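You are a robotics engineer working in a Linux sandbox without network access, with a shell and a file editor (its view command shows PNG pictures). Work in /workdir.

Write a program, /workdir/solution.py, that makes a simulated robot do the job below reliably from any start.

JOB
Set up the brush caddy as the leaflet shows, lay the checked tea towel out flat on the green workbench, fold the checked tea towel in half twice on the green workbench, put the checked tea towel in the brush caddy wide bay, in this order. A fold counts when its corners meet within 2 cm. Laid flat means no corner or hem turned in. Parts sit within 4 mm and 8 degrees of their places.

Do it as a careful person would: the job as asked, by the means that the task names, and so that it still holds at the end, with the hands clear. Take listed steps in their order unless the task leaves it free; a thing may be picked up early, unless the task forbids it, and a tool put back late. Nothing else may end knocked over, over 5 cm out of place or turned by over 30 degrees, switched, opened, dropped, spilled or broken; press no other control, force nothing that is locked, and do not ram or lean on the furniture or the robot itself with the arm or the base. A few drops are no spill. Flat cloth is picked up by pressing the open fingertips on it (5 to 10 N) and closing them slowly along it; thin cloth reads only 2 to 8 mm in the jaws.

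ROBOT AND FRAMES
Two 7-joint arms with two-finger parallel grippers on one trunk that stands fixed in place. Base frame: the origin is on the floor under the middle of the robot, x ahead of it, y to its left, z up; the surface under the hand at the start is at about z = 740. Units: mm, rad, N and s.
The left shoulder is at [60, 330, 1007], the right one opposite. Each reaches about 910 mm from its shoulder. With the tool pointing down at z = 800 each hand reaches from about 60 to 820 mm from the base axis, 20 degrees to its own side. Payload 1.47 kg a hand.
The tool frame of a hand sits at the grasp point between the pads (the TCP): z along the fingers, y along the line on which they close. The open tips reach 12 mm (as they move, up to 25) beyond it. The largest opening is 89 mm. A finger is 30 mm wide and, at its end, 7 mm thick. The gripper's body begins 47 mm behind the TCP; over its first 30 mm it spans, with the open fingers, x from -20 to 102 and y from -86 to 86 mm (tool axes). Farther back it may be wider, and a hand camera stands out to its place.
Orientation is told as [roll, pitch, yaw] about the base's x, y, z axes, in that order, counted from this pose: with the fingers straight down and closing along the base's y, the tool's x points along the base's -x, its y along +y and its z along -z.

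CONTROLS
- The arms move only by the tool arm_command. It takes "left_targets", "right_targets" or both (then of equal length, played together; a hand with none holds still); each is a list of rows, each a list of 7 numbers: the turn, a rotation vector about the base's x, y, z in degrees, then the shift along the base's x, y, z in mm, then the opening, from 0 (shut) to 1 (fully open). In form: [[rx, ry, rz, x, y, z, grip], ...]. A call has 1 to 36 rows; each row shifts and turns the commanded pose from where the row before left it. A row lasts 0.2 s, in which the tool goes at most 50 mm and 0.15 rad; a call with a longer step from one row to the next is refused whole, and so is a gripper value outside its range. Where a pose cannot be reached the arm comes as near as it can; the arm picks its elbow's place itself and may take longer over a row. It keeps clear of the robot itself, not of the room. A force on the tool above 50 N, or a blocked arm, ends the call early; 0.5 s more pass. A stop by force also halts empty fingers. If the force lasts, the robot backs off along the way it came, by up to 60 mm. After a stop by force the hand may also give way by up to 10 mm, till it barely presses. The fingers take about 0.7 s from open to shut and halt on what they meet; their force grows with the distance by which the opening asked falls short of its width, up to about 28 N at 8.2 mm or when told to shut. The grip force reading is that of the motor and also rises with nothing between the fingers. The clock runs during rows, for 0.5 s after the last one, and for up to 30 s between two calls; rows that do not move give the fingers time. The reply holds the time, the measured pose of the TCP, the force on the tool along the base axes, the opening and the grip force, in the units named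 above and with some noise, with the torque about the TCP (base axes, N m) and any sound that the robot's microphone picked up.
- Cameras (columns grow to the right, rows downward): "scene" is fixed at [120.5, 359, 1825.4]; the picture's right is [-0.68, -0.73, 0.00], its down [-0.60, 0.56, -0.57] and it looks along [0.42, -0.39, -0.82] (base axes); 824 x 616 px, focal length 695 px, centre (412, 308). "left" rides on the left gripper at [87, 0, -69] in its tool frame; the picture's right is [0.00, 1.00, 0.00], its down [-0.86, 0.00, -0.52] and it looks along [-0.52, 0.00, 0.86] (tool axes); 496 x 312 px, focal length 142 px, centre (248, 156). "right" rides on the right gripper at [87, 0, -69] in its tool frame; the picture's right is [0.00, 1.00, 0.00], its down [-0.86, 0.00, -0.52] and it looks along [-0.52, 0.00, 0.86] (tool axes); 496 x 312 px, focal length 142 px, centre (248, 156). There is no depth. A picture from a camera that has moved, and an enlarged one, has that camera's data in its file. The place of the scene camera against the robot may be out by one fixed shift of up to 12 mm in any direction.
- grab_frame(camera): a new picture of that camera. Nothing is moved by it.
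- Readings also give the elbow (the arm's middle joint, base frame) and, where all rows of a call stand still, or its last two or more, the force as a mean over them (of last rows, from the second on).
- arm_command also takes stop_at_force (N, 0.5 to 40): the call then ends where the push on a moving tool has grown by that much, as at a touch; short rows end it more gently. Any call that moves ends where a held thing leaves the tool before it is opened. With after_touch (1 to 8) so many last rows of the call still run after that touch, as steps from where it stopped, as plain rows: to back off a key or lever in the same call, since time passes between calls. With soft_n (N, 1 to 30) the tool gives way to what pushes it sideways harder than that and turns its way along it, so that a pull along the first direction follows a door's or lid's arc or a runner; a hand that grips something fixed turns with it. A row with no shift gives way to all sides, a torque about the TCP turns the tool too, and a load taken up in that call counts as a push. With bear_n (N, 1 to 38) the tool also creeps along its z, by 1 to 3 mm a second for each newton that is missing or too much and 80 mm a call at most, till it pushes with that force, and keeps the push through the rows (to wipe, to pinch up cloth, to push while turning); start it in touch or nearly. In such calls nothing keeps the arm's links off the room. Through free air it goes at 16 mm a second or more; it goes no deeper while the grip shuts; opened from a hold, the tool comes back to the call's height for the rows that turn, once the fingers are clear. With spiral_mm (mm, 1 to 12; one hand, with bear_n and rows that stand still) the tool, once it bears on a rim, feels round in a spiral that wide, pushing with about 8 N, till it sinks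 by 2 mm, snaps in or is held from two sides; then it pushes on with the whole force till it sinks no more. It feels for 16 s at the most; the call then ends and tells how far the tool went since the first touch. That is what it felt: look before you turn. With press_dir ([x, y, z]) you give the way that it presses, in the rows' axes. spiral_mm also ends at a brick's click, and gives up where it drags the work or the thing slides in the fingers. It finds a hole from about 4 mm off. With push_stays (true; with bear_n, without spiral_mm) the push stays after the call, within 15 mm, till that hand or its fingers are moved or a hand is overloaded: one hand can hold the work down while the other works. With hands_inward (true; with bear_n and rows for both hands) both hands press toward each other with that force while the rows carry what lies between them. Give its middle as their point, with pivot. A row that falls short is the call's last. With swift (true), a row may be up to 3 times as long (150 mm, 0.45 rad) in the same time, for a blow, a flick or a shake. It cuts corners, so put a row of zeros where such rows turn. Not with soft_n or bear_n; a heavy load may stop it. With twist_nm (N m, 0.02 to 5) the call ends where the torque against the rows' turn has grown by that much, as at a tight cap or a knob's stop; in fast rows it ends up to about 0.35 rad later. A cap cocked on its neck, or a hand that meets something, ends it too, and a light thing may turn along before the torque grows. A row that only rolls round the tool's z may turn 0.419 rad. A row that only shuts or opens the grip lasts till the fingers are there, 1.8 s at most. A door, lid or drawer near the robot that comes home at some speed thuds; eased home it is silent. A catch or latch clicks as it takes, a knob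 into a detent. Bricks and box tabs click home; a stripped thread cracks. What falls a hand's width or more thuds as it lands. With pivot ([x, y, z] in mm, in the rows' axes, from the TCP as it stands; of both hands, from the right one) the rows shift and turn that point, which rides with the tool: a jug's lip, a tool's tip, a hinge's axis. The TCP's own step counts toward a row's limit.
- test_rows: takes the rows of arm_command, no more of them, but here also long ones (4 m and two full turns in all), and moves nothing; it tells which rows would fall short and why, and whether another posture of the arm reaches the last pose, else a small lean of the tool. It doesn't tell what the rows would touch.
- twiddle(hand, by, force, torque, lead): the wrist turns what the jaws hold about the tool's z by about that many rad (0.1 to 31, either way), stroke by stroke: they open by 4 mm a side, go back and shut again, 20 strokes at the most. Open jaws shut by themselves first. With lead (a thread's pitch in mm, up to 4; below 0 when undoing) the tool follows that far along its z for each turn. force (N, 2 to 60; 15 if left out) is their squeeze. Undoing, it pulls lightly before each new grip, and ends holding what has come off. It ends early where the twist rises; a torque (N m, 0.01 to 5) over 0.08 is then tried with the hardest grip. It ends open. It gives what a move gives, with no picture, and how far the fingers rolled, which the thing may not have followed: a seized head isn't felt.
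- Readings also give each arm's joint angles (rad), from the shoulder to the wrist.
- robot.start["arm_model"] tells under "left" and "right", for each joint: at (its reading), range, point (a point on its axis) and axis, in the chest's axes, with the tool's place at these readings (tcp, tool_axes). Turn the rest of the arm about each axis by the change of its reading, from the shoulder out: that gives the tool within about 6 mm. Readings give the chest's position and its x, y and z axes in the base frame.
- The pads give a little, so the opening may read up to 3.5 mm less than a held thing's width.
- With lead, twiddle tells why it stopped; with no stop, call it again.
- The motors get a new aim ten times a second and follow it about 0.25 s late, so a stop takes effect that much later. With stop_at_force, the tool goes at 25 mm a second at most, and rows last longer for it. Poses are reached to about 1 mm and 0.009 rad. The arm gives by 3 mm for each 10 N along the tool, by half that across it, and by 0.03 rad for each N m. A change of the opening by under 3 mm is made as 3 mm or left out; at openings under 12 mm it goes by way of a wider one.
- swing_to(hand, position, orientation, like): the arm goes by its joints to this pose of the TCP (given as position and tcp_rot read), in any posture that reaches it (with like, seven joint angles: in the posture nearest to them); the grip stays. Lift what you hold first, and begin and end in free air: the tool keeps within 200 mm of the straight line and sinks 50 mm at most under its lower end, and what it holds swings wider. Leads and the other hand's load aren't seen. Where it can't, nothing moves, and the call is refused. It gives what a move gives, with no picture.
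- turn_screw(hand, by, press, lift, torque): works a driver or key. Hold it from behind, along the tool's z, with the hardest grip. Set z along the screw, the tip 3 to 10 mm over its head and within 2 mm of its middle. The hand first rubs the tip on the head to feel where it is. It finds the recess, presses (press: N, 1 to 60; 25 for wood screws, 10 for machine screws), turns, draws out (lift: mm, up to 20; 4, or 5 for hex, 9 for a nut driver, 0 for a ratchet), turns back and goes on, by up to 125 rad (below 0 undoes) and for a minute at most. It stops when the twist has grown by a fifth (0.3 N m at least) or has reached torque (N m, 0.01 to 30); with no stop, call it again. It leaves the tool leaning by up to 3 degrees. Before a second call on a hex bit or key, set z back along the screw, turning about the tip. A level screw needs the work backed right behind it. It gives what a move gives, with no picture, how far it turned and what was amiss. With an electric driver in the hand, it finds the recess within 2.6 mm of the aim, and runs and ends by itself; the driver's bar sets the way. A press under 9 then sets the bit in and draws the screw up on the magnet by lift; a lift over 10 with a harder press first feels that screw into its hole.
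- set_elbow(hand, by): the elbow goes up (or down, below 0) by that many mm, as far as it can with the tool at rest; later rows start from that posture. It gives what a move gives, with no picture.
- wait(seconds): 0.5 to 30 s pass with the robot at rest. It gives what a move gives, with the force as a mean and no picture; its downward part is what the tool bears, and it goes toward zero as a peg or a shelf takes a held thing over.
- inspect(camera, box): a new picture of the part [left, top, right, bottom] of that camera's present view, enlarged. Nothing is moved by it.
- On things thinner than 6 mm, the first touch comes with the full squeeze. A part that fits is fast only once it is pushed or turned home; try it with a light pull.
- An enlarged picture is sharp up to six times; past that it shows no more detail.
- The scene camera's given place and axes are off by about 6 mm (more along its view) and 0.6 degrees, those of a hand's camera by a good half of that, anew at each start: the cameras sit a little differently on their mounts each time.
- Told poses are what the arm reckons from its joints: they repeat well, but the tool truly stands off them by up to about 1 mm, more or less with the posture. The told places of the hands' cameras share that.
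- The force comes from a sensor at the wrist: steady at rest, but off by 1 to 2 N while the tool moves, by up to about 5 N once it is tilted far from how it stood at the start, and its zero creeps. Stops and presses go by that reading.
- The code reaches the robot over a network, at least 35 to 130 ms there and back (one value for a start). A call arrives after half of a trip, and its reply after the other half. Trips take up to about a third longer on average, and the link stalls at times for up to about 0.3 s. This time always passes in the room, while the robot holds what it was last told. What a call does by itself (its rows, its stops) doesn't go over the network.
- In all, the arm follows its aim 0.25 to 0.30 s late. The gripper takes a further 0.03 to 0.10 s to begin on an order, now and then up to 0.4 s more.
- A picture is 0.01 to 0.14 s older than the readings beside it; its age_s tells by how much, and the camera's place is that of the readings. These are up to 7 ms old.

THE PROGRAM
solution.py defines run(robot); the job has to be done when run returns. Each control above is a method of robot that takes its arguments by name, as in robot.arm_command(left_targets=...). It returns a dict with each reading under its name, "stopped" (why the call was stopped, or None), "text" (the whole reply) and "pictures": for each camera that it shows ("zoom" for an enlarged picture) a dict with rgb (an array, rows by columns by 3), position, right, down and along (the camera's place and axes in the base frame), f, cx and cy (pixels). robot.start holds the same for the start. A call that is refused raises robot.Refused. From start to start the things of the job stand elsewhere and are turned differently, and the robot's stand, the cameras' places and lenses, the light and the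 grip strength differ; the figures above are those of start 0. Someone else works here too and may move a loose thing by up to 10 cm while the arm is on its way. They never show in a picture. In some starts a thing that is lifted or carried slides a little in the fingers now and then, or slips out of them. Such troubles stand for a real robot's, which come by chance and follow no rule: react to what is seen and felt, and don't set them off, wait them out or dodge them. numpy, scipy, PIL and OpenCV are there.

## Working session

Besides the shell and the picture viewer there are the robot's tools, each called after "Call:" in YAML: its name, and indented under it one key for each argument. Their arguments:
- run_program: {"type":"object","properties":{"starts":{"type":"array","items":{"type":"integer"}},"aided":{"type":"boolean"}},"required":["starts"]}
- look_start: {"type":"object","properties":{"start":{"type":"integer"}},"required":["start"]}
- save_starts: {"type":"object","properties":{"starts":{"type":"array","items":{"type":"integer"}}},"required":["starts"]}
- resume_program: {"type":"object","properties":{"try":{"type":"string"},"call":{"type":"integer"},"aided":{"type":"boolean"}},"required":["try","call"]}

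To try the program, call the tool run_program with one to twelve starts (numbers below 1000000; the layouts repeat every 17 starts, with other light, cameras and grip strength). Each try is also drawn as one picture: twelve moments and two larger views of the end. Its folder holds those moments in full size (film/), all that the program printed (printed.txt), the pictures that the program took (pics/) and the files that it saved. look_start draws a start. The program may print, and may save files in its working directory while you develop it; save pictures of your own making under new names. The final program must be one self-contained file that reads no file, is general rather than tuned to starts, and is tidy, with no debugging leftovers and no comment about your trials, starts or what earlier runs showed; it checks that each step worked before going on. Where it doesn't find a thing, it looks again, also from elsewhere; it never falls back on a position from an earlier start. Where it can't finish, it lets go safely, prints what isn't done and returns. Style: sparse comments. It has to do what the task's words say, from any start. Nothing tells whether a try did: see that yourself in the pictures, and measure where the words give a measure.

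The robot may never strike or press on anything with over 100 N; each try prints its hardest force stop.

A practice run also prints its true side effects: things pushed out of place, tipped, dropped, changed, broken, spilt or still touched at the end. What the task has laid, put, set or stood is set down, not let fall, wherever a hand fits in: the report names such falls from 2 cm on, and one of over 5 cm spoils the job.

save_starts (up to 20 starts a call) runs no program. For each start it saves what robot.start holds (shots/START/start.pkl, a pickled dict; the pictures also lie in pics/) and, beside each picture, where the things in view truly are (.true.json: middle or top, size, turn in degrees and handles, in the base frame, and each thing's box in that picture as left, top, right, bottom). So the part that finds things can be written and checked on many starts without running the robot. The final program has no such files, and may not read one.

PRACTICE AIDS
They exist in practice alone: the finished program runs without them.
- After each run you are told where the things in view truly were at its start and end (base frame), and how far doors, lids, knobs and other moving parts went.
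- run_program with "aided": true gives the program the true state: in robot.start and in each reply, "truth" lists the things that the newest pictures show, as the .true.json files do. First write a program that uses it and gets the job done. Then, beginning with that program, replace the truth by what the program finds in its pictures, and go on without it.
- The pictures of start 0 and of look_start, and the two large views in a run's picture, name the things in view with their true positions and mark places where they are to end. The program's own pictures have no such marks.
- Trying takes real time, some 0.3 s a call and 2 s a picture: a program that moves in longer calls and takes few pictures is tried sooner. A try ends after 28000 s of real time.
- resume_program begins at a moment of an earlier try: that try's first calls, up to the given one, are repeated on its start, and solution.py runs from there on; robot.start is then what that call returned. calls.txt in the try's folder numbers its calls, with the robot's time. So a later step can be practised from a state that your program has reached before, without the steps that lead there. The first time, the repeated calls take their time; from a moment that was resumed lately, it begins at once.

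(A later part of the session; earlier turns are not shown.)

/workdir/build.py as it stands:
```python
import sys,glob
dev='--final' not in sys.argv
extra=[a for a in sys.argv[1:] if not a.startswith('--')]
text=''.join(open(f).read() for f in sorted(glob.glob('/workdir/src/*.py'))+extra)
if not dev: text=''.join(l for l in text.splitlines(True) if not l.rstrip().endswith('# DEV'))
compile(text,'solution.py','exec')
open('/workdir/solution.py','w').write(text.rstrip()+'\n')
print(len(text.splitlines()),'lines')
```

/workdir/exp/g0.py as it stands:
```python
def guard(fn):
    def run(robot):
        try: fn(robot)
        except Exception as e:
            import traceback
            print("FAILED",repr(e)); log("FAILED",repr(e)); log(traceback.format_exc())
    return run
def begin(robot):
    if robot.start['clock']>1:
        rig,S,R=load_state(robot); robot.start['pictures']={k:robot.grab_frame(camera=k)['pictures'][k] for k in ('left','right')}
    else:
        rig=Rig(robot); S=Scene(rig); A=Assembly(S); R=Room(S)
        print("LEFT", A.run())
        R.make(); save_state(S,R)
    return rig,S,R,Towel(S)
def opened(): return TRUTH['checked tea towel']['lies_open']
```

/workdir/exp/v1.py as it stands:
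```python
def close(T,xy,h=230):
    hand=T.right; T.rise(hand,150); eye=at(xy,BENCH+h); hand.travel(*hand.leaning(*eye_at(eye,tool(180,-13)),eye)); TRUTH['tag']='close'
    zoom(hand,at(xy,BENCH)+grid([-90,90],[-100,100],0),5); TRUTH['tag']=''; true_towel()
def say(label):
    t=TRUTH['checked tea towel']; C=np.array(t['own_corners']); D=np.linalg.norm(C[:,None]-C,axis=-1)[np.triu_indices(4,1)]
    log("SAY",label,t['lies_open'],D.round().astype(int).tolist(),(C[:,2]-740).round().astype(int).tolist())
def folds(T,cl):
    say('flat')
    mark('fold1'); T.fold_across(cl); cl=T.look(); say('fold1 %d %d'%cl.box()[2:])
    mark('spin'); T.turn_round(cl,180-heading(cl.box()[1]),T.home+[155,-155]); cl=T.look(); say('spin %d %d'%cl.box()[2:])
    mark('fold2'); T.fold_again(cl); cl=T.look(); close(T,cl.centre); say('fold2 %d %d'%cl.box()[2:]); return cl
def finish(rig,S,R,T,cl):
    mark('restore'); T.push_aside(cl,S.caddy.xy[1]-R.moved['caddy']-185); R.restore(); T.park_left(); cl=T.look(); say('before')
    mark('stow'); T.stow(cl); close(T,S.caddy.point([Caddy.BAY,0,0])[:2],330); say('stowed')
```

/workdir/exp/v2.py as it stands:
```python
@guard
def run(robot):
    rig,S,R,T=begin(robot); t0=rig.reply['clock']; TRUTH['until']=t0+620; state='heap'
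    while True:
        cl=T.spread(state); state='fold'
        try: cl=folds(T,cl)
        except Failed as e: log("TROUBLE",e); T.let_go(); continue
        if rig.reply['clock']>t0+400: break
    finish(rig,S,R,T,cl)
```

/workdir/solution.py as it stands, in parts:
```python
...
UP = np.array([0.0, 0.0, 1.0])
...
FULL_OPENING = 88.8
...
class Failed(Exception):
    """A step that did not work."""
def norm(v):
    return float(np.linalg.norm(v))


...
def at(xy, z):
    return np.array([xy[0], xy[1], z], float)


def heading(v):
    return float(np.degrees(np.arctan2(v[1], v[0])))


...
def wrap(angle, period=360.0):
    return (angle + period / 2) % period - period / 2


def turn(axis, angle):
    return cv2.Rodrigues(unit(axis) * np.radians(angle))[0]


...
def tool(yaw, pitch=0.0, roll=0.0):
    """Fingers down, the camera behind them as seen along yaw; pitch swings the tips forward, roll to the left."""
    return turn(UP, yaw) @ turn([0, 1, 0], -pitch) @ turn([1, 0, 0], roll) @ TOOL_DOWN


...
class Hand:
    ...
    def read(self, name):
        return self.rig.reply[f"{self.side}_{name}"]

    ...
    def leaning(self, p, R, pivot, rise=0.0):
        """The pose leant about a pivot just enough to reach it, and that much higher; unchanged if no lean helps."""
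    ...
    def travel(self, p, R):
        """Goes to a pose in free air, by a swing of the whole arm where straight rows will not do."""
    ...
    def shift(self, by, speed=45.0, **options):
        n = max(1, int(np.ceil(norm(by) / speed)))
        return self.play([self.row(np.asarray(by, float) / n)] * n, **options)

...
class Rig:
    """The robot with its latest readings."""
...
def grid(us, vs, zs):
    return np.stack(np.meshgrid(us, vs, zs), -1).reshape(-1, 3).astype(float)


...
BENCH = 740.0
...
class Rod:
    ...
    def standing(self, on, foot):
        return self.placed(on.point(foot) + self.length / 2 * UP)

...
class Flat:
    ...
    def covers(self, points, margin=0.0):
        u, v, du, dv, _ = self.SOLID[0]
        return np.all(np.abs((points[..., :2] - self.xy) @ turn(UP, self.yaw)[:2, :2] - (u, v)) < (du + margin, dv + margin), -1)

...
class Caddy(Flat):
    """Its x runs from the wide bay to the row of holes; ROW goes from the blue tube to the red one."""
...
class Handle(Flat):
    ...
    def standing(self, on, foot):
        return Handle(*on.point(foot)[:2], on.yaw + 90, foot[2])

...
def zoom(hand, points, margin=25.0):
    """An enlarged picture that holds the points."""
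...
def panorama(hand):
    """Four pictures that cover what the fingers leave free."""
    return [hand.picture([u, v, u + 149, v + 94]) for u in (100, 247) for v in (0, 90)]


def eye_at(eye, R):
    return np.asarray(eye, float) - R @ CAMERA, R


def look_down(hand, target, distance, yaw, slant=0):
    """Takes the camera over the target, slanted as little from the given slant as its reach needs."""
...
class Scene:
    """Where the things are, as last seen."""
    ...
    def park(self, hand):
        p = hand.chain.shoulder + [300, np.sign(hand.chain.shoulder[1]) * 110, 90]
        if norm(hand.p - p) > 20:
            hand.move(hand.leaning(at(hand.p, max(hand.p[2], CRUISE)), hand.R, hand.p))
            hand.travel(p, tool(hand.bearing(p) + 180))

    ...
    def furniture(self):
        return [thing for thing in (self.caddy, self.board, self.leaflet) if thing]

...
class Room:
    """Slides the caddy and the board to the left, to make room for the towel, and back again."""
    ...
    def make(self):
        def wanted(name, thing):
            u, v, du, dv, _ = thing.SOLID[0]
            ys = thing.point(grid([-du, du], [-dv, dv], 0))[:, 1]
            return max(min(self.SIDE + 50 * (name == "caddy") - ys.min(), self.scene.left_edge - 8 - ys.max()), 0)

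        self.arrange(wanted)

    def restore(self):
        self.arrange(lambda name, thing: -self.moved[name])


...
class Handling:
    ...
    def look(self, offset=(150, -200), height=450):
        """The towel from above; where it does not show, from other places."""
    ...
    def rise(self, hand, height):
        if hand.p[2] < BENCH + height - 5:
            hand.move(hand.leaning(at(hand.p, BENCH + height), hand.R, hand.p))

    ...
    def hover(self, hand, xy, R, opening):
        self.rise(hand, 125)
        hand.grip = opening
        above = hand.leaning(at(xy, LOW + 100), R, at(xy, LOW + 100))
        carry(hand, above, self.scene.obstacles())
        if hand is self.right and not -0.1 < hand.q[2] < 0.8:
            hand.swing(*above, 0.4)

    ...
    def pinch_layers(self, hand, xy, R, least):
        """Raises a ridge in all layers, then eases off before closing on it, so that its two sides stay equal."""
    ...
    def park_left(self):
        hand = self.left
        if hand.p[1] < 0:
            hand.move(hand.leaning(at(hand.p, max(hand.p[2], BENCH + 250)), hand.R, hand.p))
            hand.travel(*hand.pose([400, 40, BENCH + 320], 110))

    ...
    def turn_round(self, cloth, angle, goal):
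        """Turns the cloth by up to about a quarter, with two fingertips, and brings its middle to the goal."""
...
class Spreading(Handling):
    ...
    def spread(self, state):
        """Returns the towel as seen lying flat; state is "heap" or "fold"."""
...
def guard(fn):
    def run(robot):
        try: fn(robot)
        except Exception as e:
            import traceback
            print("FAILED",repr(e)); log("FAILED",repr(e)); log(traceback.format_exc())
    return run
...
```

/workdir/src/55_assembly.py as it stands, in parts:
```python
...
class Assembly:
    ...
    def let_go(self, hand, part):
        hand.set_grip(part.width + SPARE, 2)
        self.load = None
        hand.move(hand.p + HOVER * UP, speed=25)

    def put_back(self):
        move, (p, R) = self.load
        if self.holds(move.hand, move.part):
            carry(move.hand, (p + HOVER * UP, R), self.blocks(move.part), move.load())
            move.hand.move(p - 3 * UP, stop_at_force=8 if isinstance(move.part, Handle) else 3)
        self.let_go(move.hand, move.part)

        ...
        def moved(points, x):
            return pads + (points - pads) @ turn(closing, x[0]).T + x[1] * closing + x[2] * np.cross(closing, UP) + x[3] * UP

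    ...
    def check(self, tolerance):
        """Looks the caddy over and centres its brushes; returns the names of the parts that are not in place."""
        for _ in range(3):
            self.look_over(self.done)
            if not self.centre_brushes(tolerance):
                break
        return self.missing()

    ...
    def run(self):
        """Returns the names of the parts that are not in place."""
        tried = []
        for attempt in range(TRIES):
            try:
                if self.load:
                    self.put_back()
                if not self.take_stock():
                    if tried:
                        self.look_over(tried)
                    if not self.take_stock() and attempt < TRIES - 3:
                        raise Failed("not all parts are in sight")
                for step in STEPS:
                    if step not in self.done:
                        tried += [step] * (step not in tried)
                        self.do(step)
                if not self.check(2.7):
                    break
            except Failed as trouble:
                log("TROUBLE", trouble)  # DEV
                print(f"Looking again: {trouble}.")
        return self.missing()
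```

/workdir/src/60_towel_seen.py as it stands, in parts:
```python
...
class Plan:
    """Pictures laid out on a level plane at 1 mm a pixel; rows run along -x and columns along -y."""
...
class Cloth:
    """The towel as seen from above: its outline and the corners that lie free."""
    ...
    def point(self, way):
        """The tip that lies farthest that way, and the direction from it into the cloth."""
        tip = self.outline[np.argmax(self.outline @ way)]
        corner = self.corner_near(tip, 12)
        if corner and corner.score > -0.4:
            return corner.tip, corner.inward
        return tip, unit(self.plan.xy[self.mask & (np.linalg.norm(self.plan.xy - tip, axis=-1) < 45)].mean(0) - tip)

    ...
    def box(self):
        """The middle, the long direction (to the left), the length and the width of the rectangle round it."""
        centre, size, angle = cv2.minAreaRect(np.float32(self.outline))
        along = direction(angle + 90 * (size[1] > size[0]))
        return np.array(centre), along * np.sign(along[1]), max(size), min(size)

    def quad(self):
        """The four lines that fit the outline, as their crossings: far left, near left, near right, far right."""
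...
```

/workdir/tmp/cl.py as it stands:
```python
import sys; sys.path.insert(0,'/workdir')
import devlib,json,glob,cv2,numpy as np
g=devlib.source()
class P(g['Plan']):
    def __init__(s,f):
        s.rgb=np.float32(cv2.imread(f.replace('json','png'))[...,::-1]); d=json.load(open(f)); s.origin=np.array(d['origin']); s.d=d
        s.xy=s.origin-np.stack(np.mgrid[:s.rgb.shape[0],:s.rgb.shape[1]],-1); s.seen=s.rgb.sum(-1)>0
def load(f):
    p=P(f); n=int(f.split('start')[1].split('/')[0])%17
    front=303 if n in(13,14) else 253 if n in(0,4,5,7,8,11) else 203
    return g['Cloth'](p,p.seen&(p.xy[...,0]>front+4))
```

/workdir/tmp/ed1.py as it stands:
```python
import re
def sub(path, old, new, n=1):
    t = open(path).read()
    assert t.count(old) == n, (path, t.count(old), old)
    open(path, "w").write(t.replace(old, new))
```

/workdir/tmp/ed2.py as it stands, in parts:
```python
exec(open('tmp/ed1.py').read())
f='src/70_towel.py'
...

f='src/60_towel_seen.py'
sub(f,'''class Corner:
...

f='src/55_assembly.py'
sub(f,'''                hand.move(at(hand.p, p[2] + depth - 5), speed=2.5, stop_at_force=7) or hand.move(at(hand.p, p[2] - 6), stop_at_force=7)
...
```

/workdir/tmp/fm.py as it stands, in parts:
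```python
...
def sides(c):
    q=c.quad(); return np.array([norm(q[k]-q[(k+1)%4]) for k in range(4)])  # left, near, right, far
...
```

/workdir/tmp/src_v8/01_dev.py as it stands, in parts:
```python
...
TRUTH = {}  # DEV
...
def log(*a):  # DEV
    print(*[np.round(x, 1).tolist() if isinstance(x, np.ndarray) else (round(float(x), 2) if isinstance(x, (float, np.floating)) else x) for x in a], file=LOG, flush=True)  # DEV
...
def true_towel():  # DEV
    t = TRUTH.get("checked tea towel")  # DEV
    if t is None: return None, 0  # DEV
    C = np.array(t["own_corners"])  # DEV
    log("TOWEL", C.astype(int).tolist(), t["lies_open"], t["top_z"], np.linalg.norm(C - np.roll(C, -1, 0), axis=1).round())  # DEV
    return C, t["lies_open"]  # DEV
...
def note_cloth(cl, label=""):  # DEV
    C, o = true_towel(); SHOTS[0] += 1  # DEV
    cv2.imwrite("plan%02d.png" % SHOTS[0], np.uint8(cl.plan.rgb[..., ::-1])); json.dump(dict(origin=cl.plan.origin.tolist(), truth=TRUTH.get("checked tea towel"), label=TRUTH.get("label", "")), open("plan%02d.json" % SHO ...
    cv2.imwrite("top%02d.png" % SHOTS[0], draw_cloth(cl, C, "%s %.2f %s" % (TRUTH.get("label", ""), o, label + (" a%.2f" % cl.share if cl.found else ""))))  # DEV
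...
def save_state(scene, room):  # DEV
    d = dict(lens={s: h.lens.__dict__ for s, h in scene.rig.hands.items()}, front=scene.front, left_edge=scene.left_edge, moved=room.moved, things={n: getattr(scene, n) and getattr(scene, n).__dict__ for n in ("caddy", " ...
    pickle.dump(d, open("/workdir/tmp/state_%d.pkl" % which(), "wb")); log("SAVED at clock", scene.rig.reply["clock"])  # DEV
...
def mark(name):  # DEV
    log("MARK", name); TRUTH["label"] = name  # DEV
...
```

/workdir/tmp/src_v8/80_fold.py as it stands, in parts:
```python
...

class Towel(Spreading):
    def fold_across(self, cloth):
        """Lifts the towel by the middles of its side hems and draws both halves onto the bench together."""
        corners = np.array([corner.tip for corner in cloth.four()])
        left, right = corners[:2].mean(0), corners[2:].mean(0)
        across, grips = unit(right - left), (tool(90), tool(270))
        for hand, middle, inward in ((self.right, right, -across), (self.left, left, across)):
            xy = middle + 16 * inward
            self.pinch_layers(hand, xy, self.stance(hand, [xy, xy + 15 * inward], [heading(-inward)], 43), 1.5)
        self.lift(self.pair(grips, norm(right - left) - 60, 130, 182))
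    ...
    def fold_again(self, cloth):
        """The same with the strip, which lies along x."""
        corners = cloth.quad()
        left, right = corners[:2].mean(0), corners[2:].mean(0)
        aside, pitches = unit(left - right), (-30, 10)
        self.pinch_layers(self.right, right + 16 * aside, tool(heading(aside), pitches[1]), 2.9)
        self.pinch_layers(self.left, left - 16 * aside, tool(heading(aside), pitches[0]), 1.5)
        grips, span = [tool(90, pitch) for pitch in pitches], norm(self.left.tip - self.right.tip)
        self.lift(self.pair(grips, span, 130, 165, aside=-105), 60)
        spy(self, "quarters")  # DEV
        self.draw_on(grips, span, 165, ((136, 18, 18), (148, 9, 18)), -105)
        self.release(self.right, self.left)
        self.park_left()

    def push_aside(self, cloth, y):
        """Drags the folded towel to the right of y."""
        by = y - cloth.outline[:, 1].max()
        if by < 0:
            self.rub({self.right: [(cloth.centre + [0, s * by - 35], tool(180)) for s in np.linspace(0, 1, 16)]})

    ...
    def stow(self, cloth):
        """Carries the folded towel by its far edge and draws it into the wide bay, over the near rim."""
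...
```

View /workdir/tmp/m.png

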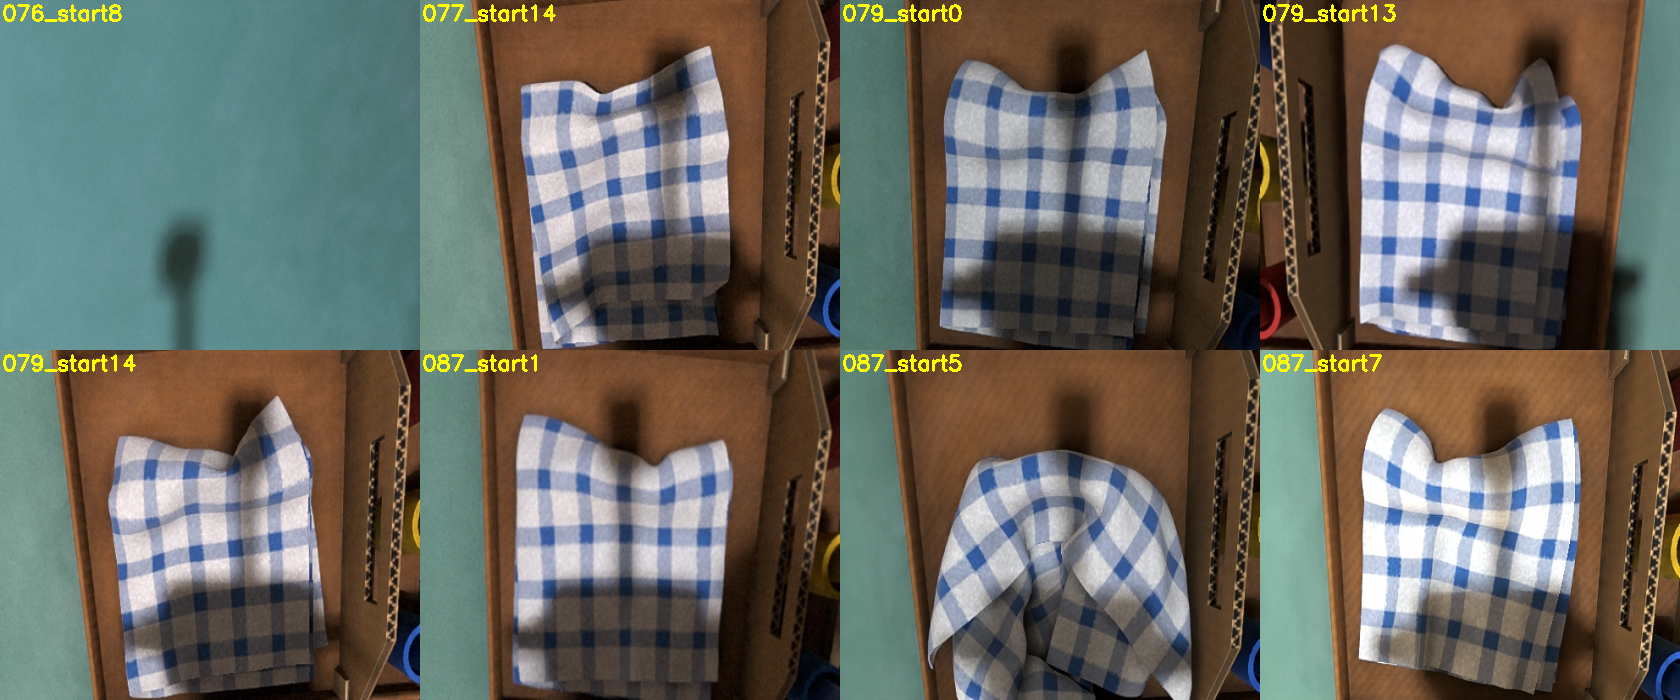

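```bash
cd /workdir; sed -n 150,304p src/35_things.py; cat tmp/fm.py
```

```text
    def candidates(self, space, count):
        """Where it may stand or lie."""
        floor, r, half = BENCH + 5, self.radius, self.length / 2
        shown = [band for band in self.bands if band[2] == self.colour][-1]
        groups = [(self.colour, grid(0, 0, floor + np.linspace(max(shown[0], 0.4 * shown[1]), shown[1] - 12, 4))),
                  ("not " + self.colour, circle(r + 9, floor + shown[1]))]
        if self.bands[-1][2] == self.colour:
            groups.append((self.colour, circle((r + self.bore) / 2, floor + self.length)))
        else:
            groups.append((self.bands[-1][2], circle(r / 2, floor + self.length)))
        rods = [self.placed([x, y, floor + half]) for score, x, y, _ in space.match(groups, [0], count + 2) if score > 0.08]
        z = BENCH + r + 3
        groups = [(colour, grid(np.linspace(low + 4, high - 4, 4) - half, [-r / 2, r / 2], z))
                  for low, high, colour in self.bands if colour]
        groups.append(("not " + self.colour, np.vstack([grid(np.linspace(-half, half, 4), [-r - 7, r + 7], z),
                                                        grid([-half - 9, half + 9], [-r / 2, r / 2], z)])))
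        for score, x, y, yaw in space.match(groups, range(0, 180 if self.bore else 360, 10), count + 1):
            if score > 0.15:
                rods.append(self.placed([x, y, z - 1], at(direction(yaw), 0)))
        return rods


TUBES = [Rod(f"{colour} tube", 15, ((0, 75, colour),), bore=12) for colour in ("blue", "yellow", "red")]
BRUSHES = [Rod(f"{colour} brush", 8.3, ((0, 90, colour), (90, 114, None), (114, 130, "wood")))
           for colour in ("blue", "yellow", "red")]
STICK = Rod("paste stick", 12.5, ((0, 12, "green"), (12, 58, "pale"), (58, 82, "green")))


class Flat:
    """A thing that stands level, given by a point, a yaw and a rise above its usual height."""
    SLOPE = 0.0

    def __init__(self, x, y, yaw, rise=0.0):
        self.xy, self.yaw, self.rise = np.array([x, y], float), float(yaw), float(rise)

    def point(self, local):
        return np.asarray(local, float) @ turn(UP, self.yaw).T + at(self.xy, BENCH + self.rise)

    def covers(self, points, margin=0.0):
        u, v, du, dv, _ = self.SOLID[0]
        return np.all(np.abs((points[..., :2] - self.xy) @ turn(UP, self.yaw)[:2, :2] - (u, v)) < (du + margin, dv + margin), -1)

    def carry(self, contours):
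        points, tangents, signs = contours
        return self.point(points), tangents @ turn(UP, self.yaw).T, signs

    def blocks(self):
        return [block(self.point([u, v, 0]), (du, dv), BENCH + self.rise + top, self.yaw, slope=self.SLOPE)
                for u, v, du, dv, top in self.SOLID]

    def fitted(self, views, reach=5.0, swing=3.0, sink=1.0):
        def contours(x, view):
            return type(self)(*x).carry(self.EDGES)

        x = slide(views, contours, np.r_[self.xy, self.yaw, self.rise], reach)
        x, share = refine(views, contours, x, [4, 4, swing, sink], (reach + 1, 3.0, 1.8, 1.2))
        return type(self)(*x), share

    @classmethod
    def candidates(cls, space, count=1):
        groups = [(colour, points + BENCH * UP) for colour, points in cls.SAMPLES]
        return [(score, cls(x, y, yaw)) for score, x, y, yaw in space.match(groups, cls.YAWS, count)]


def outline(corners, spacing, sign=0):
    corners = np.array(corners, float)
    return joined(*[line(a, b, int(norm(b - a) / spacing) + 1, sign) for a, b in zip(corners, corners[1:])])


def rectangle(us, vs, z, spacing, sign=0):
    (a, b), (c, d) = sorted(us), sorted(vs)
    return outline([(a, c, z), (b, c, z), (b, d, z), (a, d, z), (a, c, z)], spacing, sign)


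class Caddy(Flat):
    """Its x runs from the wide bay to the row of holes; ROW goes from the blue tube to the red one."""
    ROW = (-60, 0, 60)
    BAY, SLOT, PEGS, HOLES = -55.0, 46.0, 76.0, 125.0
    FLOOR, PEG_TOP, RIM = 8.0, 22.0, 30.0
    HOLE_RIMS = joined(*[ring(np.array([125.0, v, 28.0]), 13.9, 24, -1) for v in ROW])
    PEG_RIMS = joined(*[ring(np.array([76.0, v, 22.0]), 9.5, 16, 1) for v in ROW])
    EDGES = joined(HOLE_RIMS, PEG_RIMS, rectangle((104, 150), (-95, 95), 28, 6, 1), rectangle((-155, 155), (-100, 100), 29, 8),
                   *[rectangle(46 + a * np.array([4.4, 7.7]), b * np.array([81.4, 95.6]), 41, 4, 1)
                     for a in (-1, 1) for b in (-1, 1)])
    SOLID = ((0, 0, 155, 100, 8), (0, 98, 155, 2, 31), (0, -98, 155, 2, 31), (153, 0, 2, 100, 31), (-153, 0, 2, 100, 31),
             (125, 0, 26, 96, 28), (76, 0, 11, 72, 22), (46, 89, 8, 7, 42), (46, -89, 8, 7, 42))
    SAMPLES = (("brown", grid([-135, -80, -25, 30], [-80, 0, 80], 8)),
               ("wood", grid([-148, -50, 50, 148], [-93, 93], 28)),
               ("pale", grid([109, 143], [-85, -30, 30, 85], 28)),
               ("not wood", np.vstack([grid([-140, -50, 50, 140], [-110, 110], 28), grid([-165, 165], [-80, 0, 80], 28)])))
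    YAWS = range(0, 360, 4)


class Board(Flat):
    EDGES = outline([(150, -62.5, 6), (150, 62.5, 6), (-150, 62.5, 6), (-150, -62.5, 6), (150, -62.5, 6)], 8)
    SOLID = ((0, 0, 150, 63, 6), (-75, 14, 74, 17, 36), (-75, -40, 60, 10, 16), (52, 48, 97, 10, 16))
    SAMPLES = (("wood", grid(np.linspace(-143, 143, 9), -56, 6)), ("wood", grid([-143, 143], [-40, -20], 6)),
               ("not bench", grid([-140, -100, -50, -10], 14, 36)), ("bench", grid(np.linspace(-140, 140, 9), -69, 6)),
               ("bench", grid([-157, 157], [-55, -35, -15], 6)))
    YAWS = range(-130, -49, 2)


class Leaflet(Flat):
    """Given by the middle of its lower edge; it leans back along its x."""
    EDGES = outline([(135, 210, 265), (0, 210, 1), (0, -210, 1), (135, -210, 265)], 10)
    SOLID = ((97, 0, 98, 211, 194),)
    SLOPE = 265 / 135
    SAMPLES = (("pale", np.vstack([grid(6, np.linspace(-200, 200, 9), 12), grid(35, [-200, 200], 68)])),
               ("bench", grid(-9, np.linspace(-200, 200, 9), 0)),
               ("not pale", np.vstack([grid(6, [-220, 220], 12), grid(20, [-220, 220], 40)])))
    YAWS = range(-40, 41, 2)


class Handle(Flat):
    """Given by the middle of its lower edge, which runs along its x."""
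    name, width, upright, axis = "handle", 6.0, True, UP
    EDGES = joined(*[outline([(-95, v, 20), (-95, v, 50), (-50, v, 90), (50, v, 90), (95, v, 50), (95, v, 20)], 6) for v in (-3, 3)],
                   line(np.array([-50.0, -3, 90]), np.array([-50.0, 3, 90]), 3),
                   line(np.array([50.0, -3, 90]), np.array([50.0, 3, 90]), 3))
    SOLID = ((0, 0, 95, 4, 55), (0, 0, 88, 4, 72), (0, 0, 70, 4, 90))
    SAMPLES = (("busy", grid(np.linspace(-47, 47, 9), 0, 95)), ("busy", grid(np.linspace(-30, 30, 5), 0, 57)),
               ("wood", grid([-85, -60, 60, 85], 0, [25, 50])), ("wood", grid(np.linspace(-45, 45, 5), 0, 90)),
               ("not busy", grid([-70, -60, 60, 70], 0, 95)))
    YAWS = range(0, 180, 3)

    @property
    def centre(self):
        return self.point([0, 0, 0])

    @property
    def floor(self):
        return self.centre[2]

    def frames(self):
        return [turn(UP, self.yaw + spin) for spin in (0, 180)]

    def holds(self):
        return [(abs(u) / 30 + (pitch / 12) ** 2, np.array([u, 0, 90 - 6.0]) - (TIP - 6) * tool(0, pitch)[:, 2], tool(0, pitch))
                for pitch in (0, 10, -10, 20, -20) for u in (0, 30, -30)]

    def hull(self):
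        return self.point(np.vstack([grid(np.linspace(-95, 95, 17), [-3, 3], [0, 50]), grid([-50, 50], [-3, 3], 90)]))

    def standing(self, on, foot):
        return Handle(*on.point(foot)[:2], on.yaw + 90, foot[2])

    def moved(self, p, R):
        x, y, z = p + R @ self.centre
        return Handle(x, y, heading(R @ at(direction(self.yaw), 0)), z - BENCH)


HANDLE = Handle(0, 0, 0)


import sys; sys.path.insert(0,'/workdir/tmp')
from cl import *
norm=g['norm']
def sides(c):
    q=c.quad(); return np.array([norm(q[k]-q[(k+1)%4]) for k in range(4)])  # left, near, right, far
for d in sorted(sum([glob.glob(f'/workdir/runs/{r}_*') for r in sys.argv[1].split()],[])):
    fs=sorted(glob.glob(d+'/plan*.json')); labs=[json.load(open(f))['label'] for f in fs]
    for i,(f,l) in enumerate(zip(fs,labs)):
        if l in('fold1','fold2') and labs[i-1]!=l:
            c=load(f); t=c.plan.d['truth']; D=None
            if t: C=np.array(t['own_corners']); D=np.sort(np.linalg.norm(C[:,None]-C,axis=-1)[np.triu_indices(4,1)]).round().astype(int)
            p=load(fs[i-1]) if i else None
            print(d.split('/')[-1],l,'box',np.round(c.box()[2:]).astype(int),'sides',sides(c).round().astype(int),'before',sides(p).round().astype(int) if p else '', 'fl',c.flaws().round(1),'true',None if D is None else (D[:2] if l=='fold1' else D[-1]))
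```

```bash
cd /workdir; python3 build.py exp/g0.py exp/v1.py exp/v2.py; python3 tmp/fm.py "076 077 079 087" 2>&1 | cut -c1-170
```

```text
2471 lines
076_start8 fold1 box [306 161] sides [158 304 158 295] before [299 294 313 295] fl [0.4 0.6 0.6 0.4] true [ 6 28]
076_start8 fold2 box [165 156] sides [148 166 152 155] before [294 159 304 155] fl [0.6 0.6 1.4 1.1] true 40
077_start14 fold1 box [322 151] sides [150 321 148 315] before [292 318 291 305] fl [0.5 3.8 1.3 0.3] true [ 6 20]
077_start14 fold2 box [170 161] sides [146 160 175 149] before [312 148 321 143] fl [0.5 1.9 1.9 1.9] true 34
079_start0 fold1 box [321 151] sides [146 319 149 318] before [293 316 296 314] fl [0.5 0.3 0.3 0.5] true [6 9]
079_start0 fold2 box [171 169] sides [160 170 172 151] before [314 144 318 143] fl [0.5 0.8 3.8 2. ] true 31
079_start13 fold1 box [325 158] sides [154 321 147 314] before [288 318 297 314] fl [1.4 1.4 0.5 0.9] true [11 31]
079_start13 fold2 box [165 161] sides [159 163 166 148] before [310 149 322 144] fl [1.9 0.9 0.7 1. ] true 27
079_start14 fold1 box [321 152] sides [148 320 150 316] before [288 316 279 316] fl [0.4 0.4 0.4 0.4] true [3 5]
079_start14 fold2 box [171 164] sides [159 164 172 147] before [312 144 321 144] fl [0.3 0.5 3.8 1.8] true 27
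087_start1 fold1 box [304 163] sides [158 303 159 296] before [309 298 309 296] fl [0.5 0.4 0.4 0.5] true [ 7 15]
087_start1 fold2 box [168 166] sides [152 166 166 159] before [300 158 302 157] fl [0.9 0.4 1.2 1.2] true 81
087_start10 fold1 box [322 151] sides [147 318 148 319] before [295 318 290 314] fl [0.5 0.5 0.5 0.5] true [60 60]
087_start10 fold2 box [325  80] sides [ 75 322  68 315] before [148 315 142 321] fl [3.8 3.8 3.8 3.8] true 311
087_start11 fold1 box [323 152] sides [148 321 149 317] before [296 320 290 315] fl [0.6 0.5 0.5 0.6] true [4 7]
087_start11 fold2 box [330  92] sides [ 78 336  85 306] before [147 321 147 319] fl [1.5 3.8 3.8 3.8] true 319
087_start12 fold1 box [320 151] sides [146 319 150 316] before [290 317 290 313] fl [0.8 3.8 0.4 0.4] true [ 4 10]
087_start12 fold2 box [169 154] sides [156 153 169 146] before [316 149 319 145] fl [0.7 0.7 1.6 0.7] true 11
087_start5 fold1 box [321 151] sides [147 319 148 316] before [291 319 292 310] fl [0.5 0.3 0.3 0.5] true [5 7]
087_start5 fold2 box [321 188] sides [225 318  60 311] before [146 319 147 318] fl [2.9 3.9 3.9 3.8] true 318
087_start7 fold1 box [299 161] sides [156 299 157 294] before [311 295 312 294] fl [0.6 0.4 0.4 0.6] true [4 7]
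087_start7 fold2 box [163 152] sides [150 161 151 157] before [295 156 298 154] fl [0.5 0.6 0.3 0.3] true 11
087_start8 fold1 box [321 152] sides [147 320 149 316] before [291 318 294 315] fl [0.5 0.3 0.3 0.5] true [3 3]
087_start8 fold2 box [320 187] sides [227 310  52 319] before [147 320 148 318] fl [2.3 3.1 3.8 3.8] true 308
```

```bash
cd /workdir; cat > tmp/ed3.py <<'EOF'
exec(open('tmp/ed1.py').read())
f='src/60_towel_seen.py'
sub(f,'''    @property
    def axes(self):''','''    def sides(self):
        """The lengths of the left, near, right and far sides of the quad."""
        corners = self.quad()
        return np.linalg.norm(corners - np.roll(corners, -1, 0), axis=1)

    @property
    def axes(self):''')
f='src/80_fold.py'
sub(f,'''        self.pinch_layers(self.right, right + 16 * aside, tool(heading(aside), pitches[1]), 2.9)
        self.pinch_layers(self.left, left - 16 * aside, tool(heading(aside), pitches[0]), 1.5)
''','''        on_hems = right + 16 * aside, tool(heading(aside), pitches[1])
        self.hover(self.right, on_hems[0], standing(self.right, *on_hems)[1], 43)
        self.pinch_layers(self.left, left - 16 * aside, tool(heading(aside), pitches[0]), 1.5)
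        self.left.shift(8 * UP)
        self.pinch_layers(self.right, *on_hems, 2.9)
''')
sub(f,'''    def push_aside(self''','''    def turn_lengthwise(self, strip):
        """Turns the strip until it lies along x, with its fold on the left; returns it as seen then."""
        for _ in range(3):
            self.turn_round(strip, wrap(110 - heading(strip.box()[1]), 180) + 70, self.home + [155, -155])
            strip = self.look()
            say("spin", strip)  # DEV
            if abs(wrap(heading(strip.box()[1]), 180)) < 20:
                return strip
        raise Failed("the strip does not turn")

    def fold_twice(self, cloth, slack):
        """Returns the folded towel as seen; a fold is good if it is hardly more than half as large as before."""
        left, near, right, far = cloth.sides()
        say("flat", cloth); mark("fold1")  # DEV
        self.fold_across(cloth)
        strip = self.look()
        say("fold1", strip); mark("spin")  # DEV
        length, width = strip.box()[2:]
        if not (-8 < width - (left + right) / 4 < 10 + slack and abs(length - (near + far) / 2) < 20 + slack):
            raise Failed("the corners of the first fold do not meet")
        strip = self.turn_lengthwise(strip)
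        mark("fold2")  # DEV
        self.fold_again(strip)
        square = self.look()
        close(self, square.centre); say("fold2", square)  # DEV
        (left, near, right, far), (length, width) = square.sides(), strip.box()[2:]
        log("JUDGE", near - width, right - length / 2, left - length / 2, far - width)  # DEV
        if not (-15 < near - width < 13 + slack and -12 < right - length / 2 < 11 + slack and max(square.box()[2:]) < 175):
            raise Failed("the corners of the second fold do not meet")
        return square

    def fold(self):
        """Lays the towel flat and folds it, anew where a fold comes out badly; returns it as seen."""
        for attempt in range(FOLDS):
            cloth = self.spread("fold" if attempt else "heap")
            try:
                square = self.fold_twice(cloth, max(attempt - 1, 0))
                if self.rig.reply["clock"] < TRUTH.get("again", 0): log("FORCED"); continue  # DEV
                return square
            except Failed as trouble:
                log("TROUBLE", trouble)  # DEV
                print(f"Beginning again with the towel: {trouble}.")
                self.let_go()
        raise Failed("the corners of the folds do not meet")

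    def push_aside(self''')
sub(f,'''class Towel(Spreading):
''','''FOLDS = 6


class Towel(Spreading):
''')
t=open(f).read().rstrip()+'''

    def is_stowed(self):
        """Whether the towel is seen within the wide bay."""
        hand, caddy = self.right, self.scene.caddy
        bay = caddy.point([Caddy.BAY, 0, Caddy.FLOOR])
        hand.grip = FULL_OPENING
        look_down(hand, bay, 400, 180)
        plan = Plan(panorama(hand), (self.scene.front, bay[1] - 350), bay[:2] + 250, BENCH + 14)
        local = (plan.xy - bay[:2]) @ turn(UP, caddy.yaw)[:2, :2]
        others = [thing.covers(plan.xy, 3) for thing in self.scene.furniture() if thing is not caddy]
        cloth = Cloth(plan, ~np.any(others + [caddy.covers(plan.xy, 60) & (local[..., 0] > 92)], 0))
        note_cloth(cloth); say("stowed", cloth)  # DEV
        if cloth.found: log("BAY", local[cloth.mask].min(0), local[cloth.mask].max(0), cloth.share)  # DEV
        return cloth.found and np.percentile(np.abs(local[cloth.mask]).max(1), 98) < 100
'''
open(f,'w').write(t)
open('src/90_main.py','w').write('''

# ---------------------------------------------------------------- the job

def put_away(towel, room):
    """Folds the towel beside the caddy, slides the caddy back and lays the towel in it."""
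    scene = towel.scene
    for _ in range(2):
        room.make()
        save_state(scene, room); TRUTH.update(until=towel.rig.reply["clock"] + UNTIL, again=towel.rig.reply["clock"] + AGAIN)  # DEV
        cloth = towel.fold()
        mark("restore")  # DEV
        towel.push_aside(cloth, scene.caddy.xy[1] - room.moved["caddy"] - 185)
        room.restore()
        towel.park_left()
        try:
            cloth = towel.look()
            say("before", cloth); mark("stow")  # DEV
            towel.stow(cloth)
            if towel.is_stowed():
                return
        except Failed as trouble:
            log("TROUBLE", trouble)  # DEV
            print(f"Beginning again with the towel: {trouble}.")
            towel.let_go()
    raise Failed("the towel is not in the wide bay")


def attempt(*actions):
    """Does each action as far as it goes."""
    for action in actions:
        try:
            action()
        except Failed as trouble:
            log("TROUBLE", trouble)  # DEV
            print(f"Not done: {trouble}.")


@guard  # DEV
def run(robot):
    scene = Scene(Rig(robot))
    assembly, room = Assembly(scene), Room(scene)
    missing = assembly.run()
    if missing:
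        attempt(assembly.put_back)
        print(f"Not done: the caddy lacks {', '.join(missing)}; the towel is neither folded nor in the caddy.")
        return
    towel = Towel(scene)
    try:
        put_away(towel, room)
    except Failed as trouble:
        log("TROUBLE", trouble)  # DEV
        print(f"Not done: {trouble}; the towel is not folded and put in the caddy.")
        attempt(towel.let_go, room.restore)
    attempt(lambda: assembly.check(3.5), *(lambda hand=hand: scene.park(hand) for hand in assembly.hands))
    if assembly.missing():
        print(f"Not done: no longer seen in place: {', '.join(assembly.missing())}.")
''')
sub('src/55_assembly.py','''        move, (p, R) = self.load
        if self.holds''','''        if self.load is None:
            return
        move, (p, R) = self.load
        if self.holds''')
sub('src/55_assembly.py','''                if self.load:
                    self.put_back()
''','''                self.put_back()
''')
open('src/01_dev.py','a').write('''def guard(fn):  # DEV
    def run(robot):  # DEV
        try: fn(robot)  # DEV
        except Exception as e:  # DEV
            import traceback  # DEV
            print("FAILED", repr(e)); log("FAILED", repr(e)); log(traceback.format_exc())  # DEV
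    return run  # DEV
def close(T, xy, h=230):  # DEV
    if "checked tea towel" not in TRUTH: return  # DEV
    hand = T.right; T.rise(hand, 150); eye = at(xy, BENCH + h); hand.travel(*hand.leaning(*eye_at(eye, tool(180, -13)), eye)); TRUTH["tag"] = "close"  # DEV
    zoom(hand, at(xy, BENCH) + grid([-90, 90], [-100, 100], 0), 5); TRUTH["tag"] = ""; true_towel()  # DEV
def say(label, cl):  # DEV
    t = TRUTH.get("checked tea towel"); seen = (np.array(cl.box()[2:]).round(), cl.sides().round()) if cl.found else ()  # DEV
    if t is None: return log("SAY", label, *seen)  # DEV
    C = np.array(t["own_corners"]); D = np.linalg.norm(C[:, None] - C, axis=-1)[np.triu_indices(4, 1)]  # DEV
    log("SAY", label, *seen, t["lies_open"], D.round().astype(int).tolist(), (C[:, 2] - 740).round().astype(int).tolist())  # DEV
UNTIL, AGAIN = 750, 330  # DEV
''')
EOF
python3 tmp/ed3.py && python3 build.py && python3 -m pyflakes solution.py 2>/dev/null | head; cat mock2.py | head -80; cat tmp/m4.py
```

```text
2575 lines
"""Runs the towel moves on a kinematic robot with saved plans."""
import sys,os,pickle; sys.path.insert(0,'/workdir'); sys.path.insert(0,'/workdir/tmp')
import numpy as np,cv2,json
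from scipy.spatial.transform import Rotation
n=int(sys.argv[1]); D=f'/workdir/tmp/mock2/x_start{n}'; os.makedirs(D,exist_ok=True); os.chdir(D)
for f in os.listdir('.'): os.remove(f)
g={}; exec(compile(open('/workdir/solution.py').read(),'solution.py','exec'),g)
class Robot:
    class Refused(Exception): pass
    def __init__(s):
        s.start=pickle.load(open(f'/workdir/shots/{n%17}/start.pkl','rb')); s.r=dict(s.start)
        s.ch={h:g['Chain'](s.start,h) for h in('left','right')}
    def out(s,stopped=None,**k):
        s.r['text']=''; s.r['stopped']=stopped; return dict(s.r,**k)
    def set(s,h,p,R):
        q=s.ch[h].posture(p,R)
        if q is None: print('UNREACHABLE',h,p.round()); return False
        if s.ch[h].solve(p,R) is None: print('tight',h,p.round(),round(g['split_pose'](R)[1]),q.round(1))
        s.r[h+'_joint angles']=q; s.r[h+'_position']=p; s.r[h+'_tcp_rot']=Rotation.from_matrix(R@g['TOOL_DOWN']).as_euler('xyz'); return True
    def arm_command(s,**k):
        stopped=None
        for h in('left','right'):
            rows=k.get(h+'_targets')
            if not rows: continue
            assert 1<=len(rows)<=36
            p=np.array(s.r[h+'_position'],float); R=Rotation.from_euler('xyz',s.r[h+'_tcp_rot']).as_matrix()@g['TOOL_DOWN']
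            for r in rows:
                m=3 if k.get('swift') else 1
                assert np.linalg.norm(r[3:6])<=50*m and np.radians(np.linalg.norm(r[:3]))<=0.15*m and 0<=r[6]<=1,r
                p=p+r[3:6]; R=Rotation.from_rotvec(np.radians(r[:3])).as_matrix()@R
            if 'stop_at_force' in k:
                stopped='touch'; p[2]=max(p[2],766)
                if rows[0][4]<-5: p[1]+=50
            s.set(h,p,R); s.r[h+'_opening']=max(rows[-1][6]*88.8,2)
        s.r['clock']+=0.2*len(rows or k['left_targets'])+0.5
        return s.out(stopped)
    def swing_to(s,hand,position,orientation,like): s.set(hand,np.array(position),Rotation.from_euler('xyz',orientation).as_matrix()@g['TOOL_DOWN']); return s.out()
    def set_elbow(s,**k): return s.out()
    def wait(s,**k): return s.out()
g['note_air']=lambda s:None
class P(g['Plan']):
    def __init__(s,f):
        s.rgb=np.float32(cv2.imread(f.replace('json','png'))[...,::-1]); d=json.load(open(f)); s.origin=np.array(d['origin']); s.d=d
        s.xy=s.origin-np.stack(np.mgrid[:s.rgb.shape[0],:s.rgb.shape[1]],-1); s.seen=s.rgb.sum(-1)>0
def cloth(run,k):
    p=P(f'/workdir/runs/{run}_start{n}/plan{k:02d}.json'); return g['Cloth'](p,p.seen&(p.xy[...,0]>p.xy[...,0].min()+12))
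robot=Robot(); rig,S,R=g['load_state'](robot); T=g['Towel'](S)
def step(name,f):
    t=robot.r['clock']
    try: f(); print(name,'ok %.0fs'%(robot.r['clock']-t))
    except g['Failed'] as e: print(name,'Failed',e)
exec(open('/workdir/'+sys.argv[2]).read())
exec(open('/workdir/tmp/m3.py').read().split("T.pinch_layers.__func__")[0])
T.look=lambda *a:tri
narrow=fake([h+[-10,-15],h+[-10,-215],h+[290,-225],h+[280,-15]])
goal=np.minimum(h+[140,-150],425)
for a in (90,-90,20): step('turn %d'%a,lambda:T.turn_round(narrow,a,goal)); step('turnfull',lambda:T.turn_round(full,a,goal))
o=goal-h; far=fake(rect(max(o[0]-150,S.front-h[0]+3),o[0]+150,0,-300)); hem=far.cleanest_hem(.5); print([c.tip.round() for c in hem],T.in_left_reach(hem[1].tip),far.flaws().round(1))
step('rehang',lambda:T.rehang(*hem)); step('pull',lambda:T.pull_open(stack))
pl=T.pinch_layers; T.pinch_layers=lambda a,b,c,d:pl(a,b,c,1)
step('fold1',lambda:T.fold_across(full)); step('spin',lambda:T.turn_round(strip,90,h+[155,-155])); step('fold2',lambda:T.fold_again(strip2))
g['LOG'].flush(); L=[l for l in open('log.txt') if l.startswith('DUET')]
print('least gap',min(float(l.split()[-1]) for l in L),'bad',sum('False' in l for l in L),'of',len(L),[l.strip() for l in open('log.txt') if l.startswith('PINCH')])
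```

```bash
cd /workdir; for s in 1 13 5; do python3 mock2.py $s tmp/m4.py 2>&1 | tail -22 | cut -c1-200 | tr '\n' ';'; echo; echo; done
```

```text
start 1 front 207 home [ 285. -245.] back 680;turn 90 ok 23s;turnfull ok 20s;turn -90 ok 18s;turnfull ok 20s;turn 20 ok 19s;turnfull ok 19s;[array([ 575., -545.]), array([ 575., -245.])] True [0.2 0.2 0.2 0.2];rehang ok 45s;pull ok 19s;fold1 ok 36s;spin ok 20s;fold2 ok 35s;least gap 27.01 bad 0 of 46 ['PINCH right [553.0, -521.0, 742.5] 89.98 0.0 2.0 0.0', 'PINCH left [553.0, -285.6, 744.5] 90.01 24.0 2.0 0.0', 'PINCH right [343.0, -456.0, 742.5] 90.0 0.0 2.0 0.0', 'PIN;

start 13 front 300 home [ 325. -245.] back 735;turn 90 ok 23s;turnfull ok 20s;turn -90 ok 18s;turnfull ok 20s;turn 20 ok 18s;turnfull ok 19s;[array([ 575., -545.]), array([ 575., -245.])] True [0.2 0.2 0.2 0.2];rehang ok 44s;pull ok 19s;fold1 ok 35s;spin ok 20s;fold2 ok 34s;least gap 27.01 bad 0 of 42 ['PINCH right [553.0, -521.0, 742.5] 89.98 0.0 2.0 0.1', 'PINCH left [553.0, -285.6, 744.5] 90.01 24.0 2.0 0.1', 'PINCH right [383.0, -456.0, 742.5] 90.0 0.0 2.0 0.1', 'PIN;

start 5 front 252 home [ 285. -245.] back 699;turn 90 ok 22s;turnfull ok 20s;turn -90 ok 18s;turnfull ok 20s;turn 20 ok 19s;turnfull ok 19s;[array([ 575., -545.]), array([ 575., -245.])] True [0.2 0.2 0.2 0.2];rehang ok 44s;pull ok 19s;fold1 ok 35s;spin ok 20s;fold2 ok 34s;least gap 27.01 bad 0 of 43 ['PINCH right [553.0, -521.0, 742.5] 89.98 0.0 2.0 0.0', 'PINCH left [553.0, -285.6, 744.5] 90.01 24.0 2.0 0.1', 'PINCH right [343.0, -456.0, 742.5] 90.0 0.0 2.0 0.0', 'PIN;
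```

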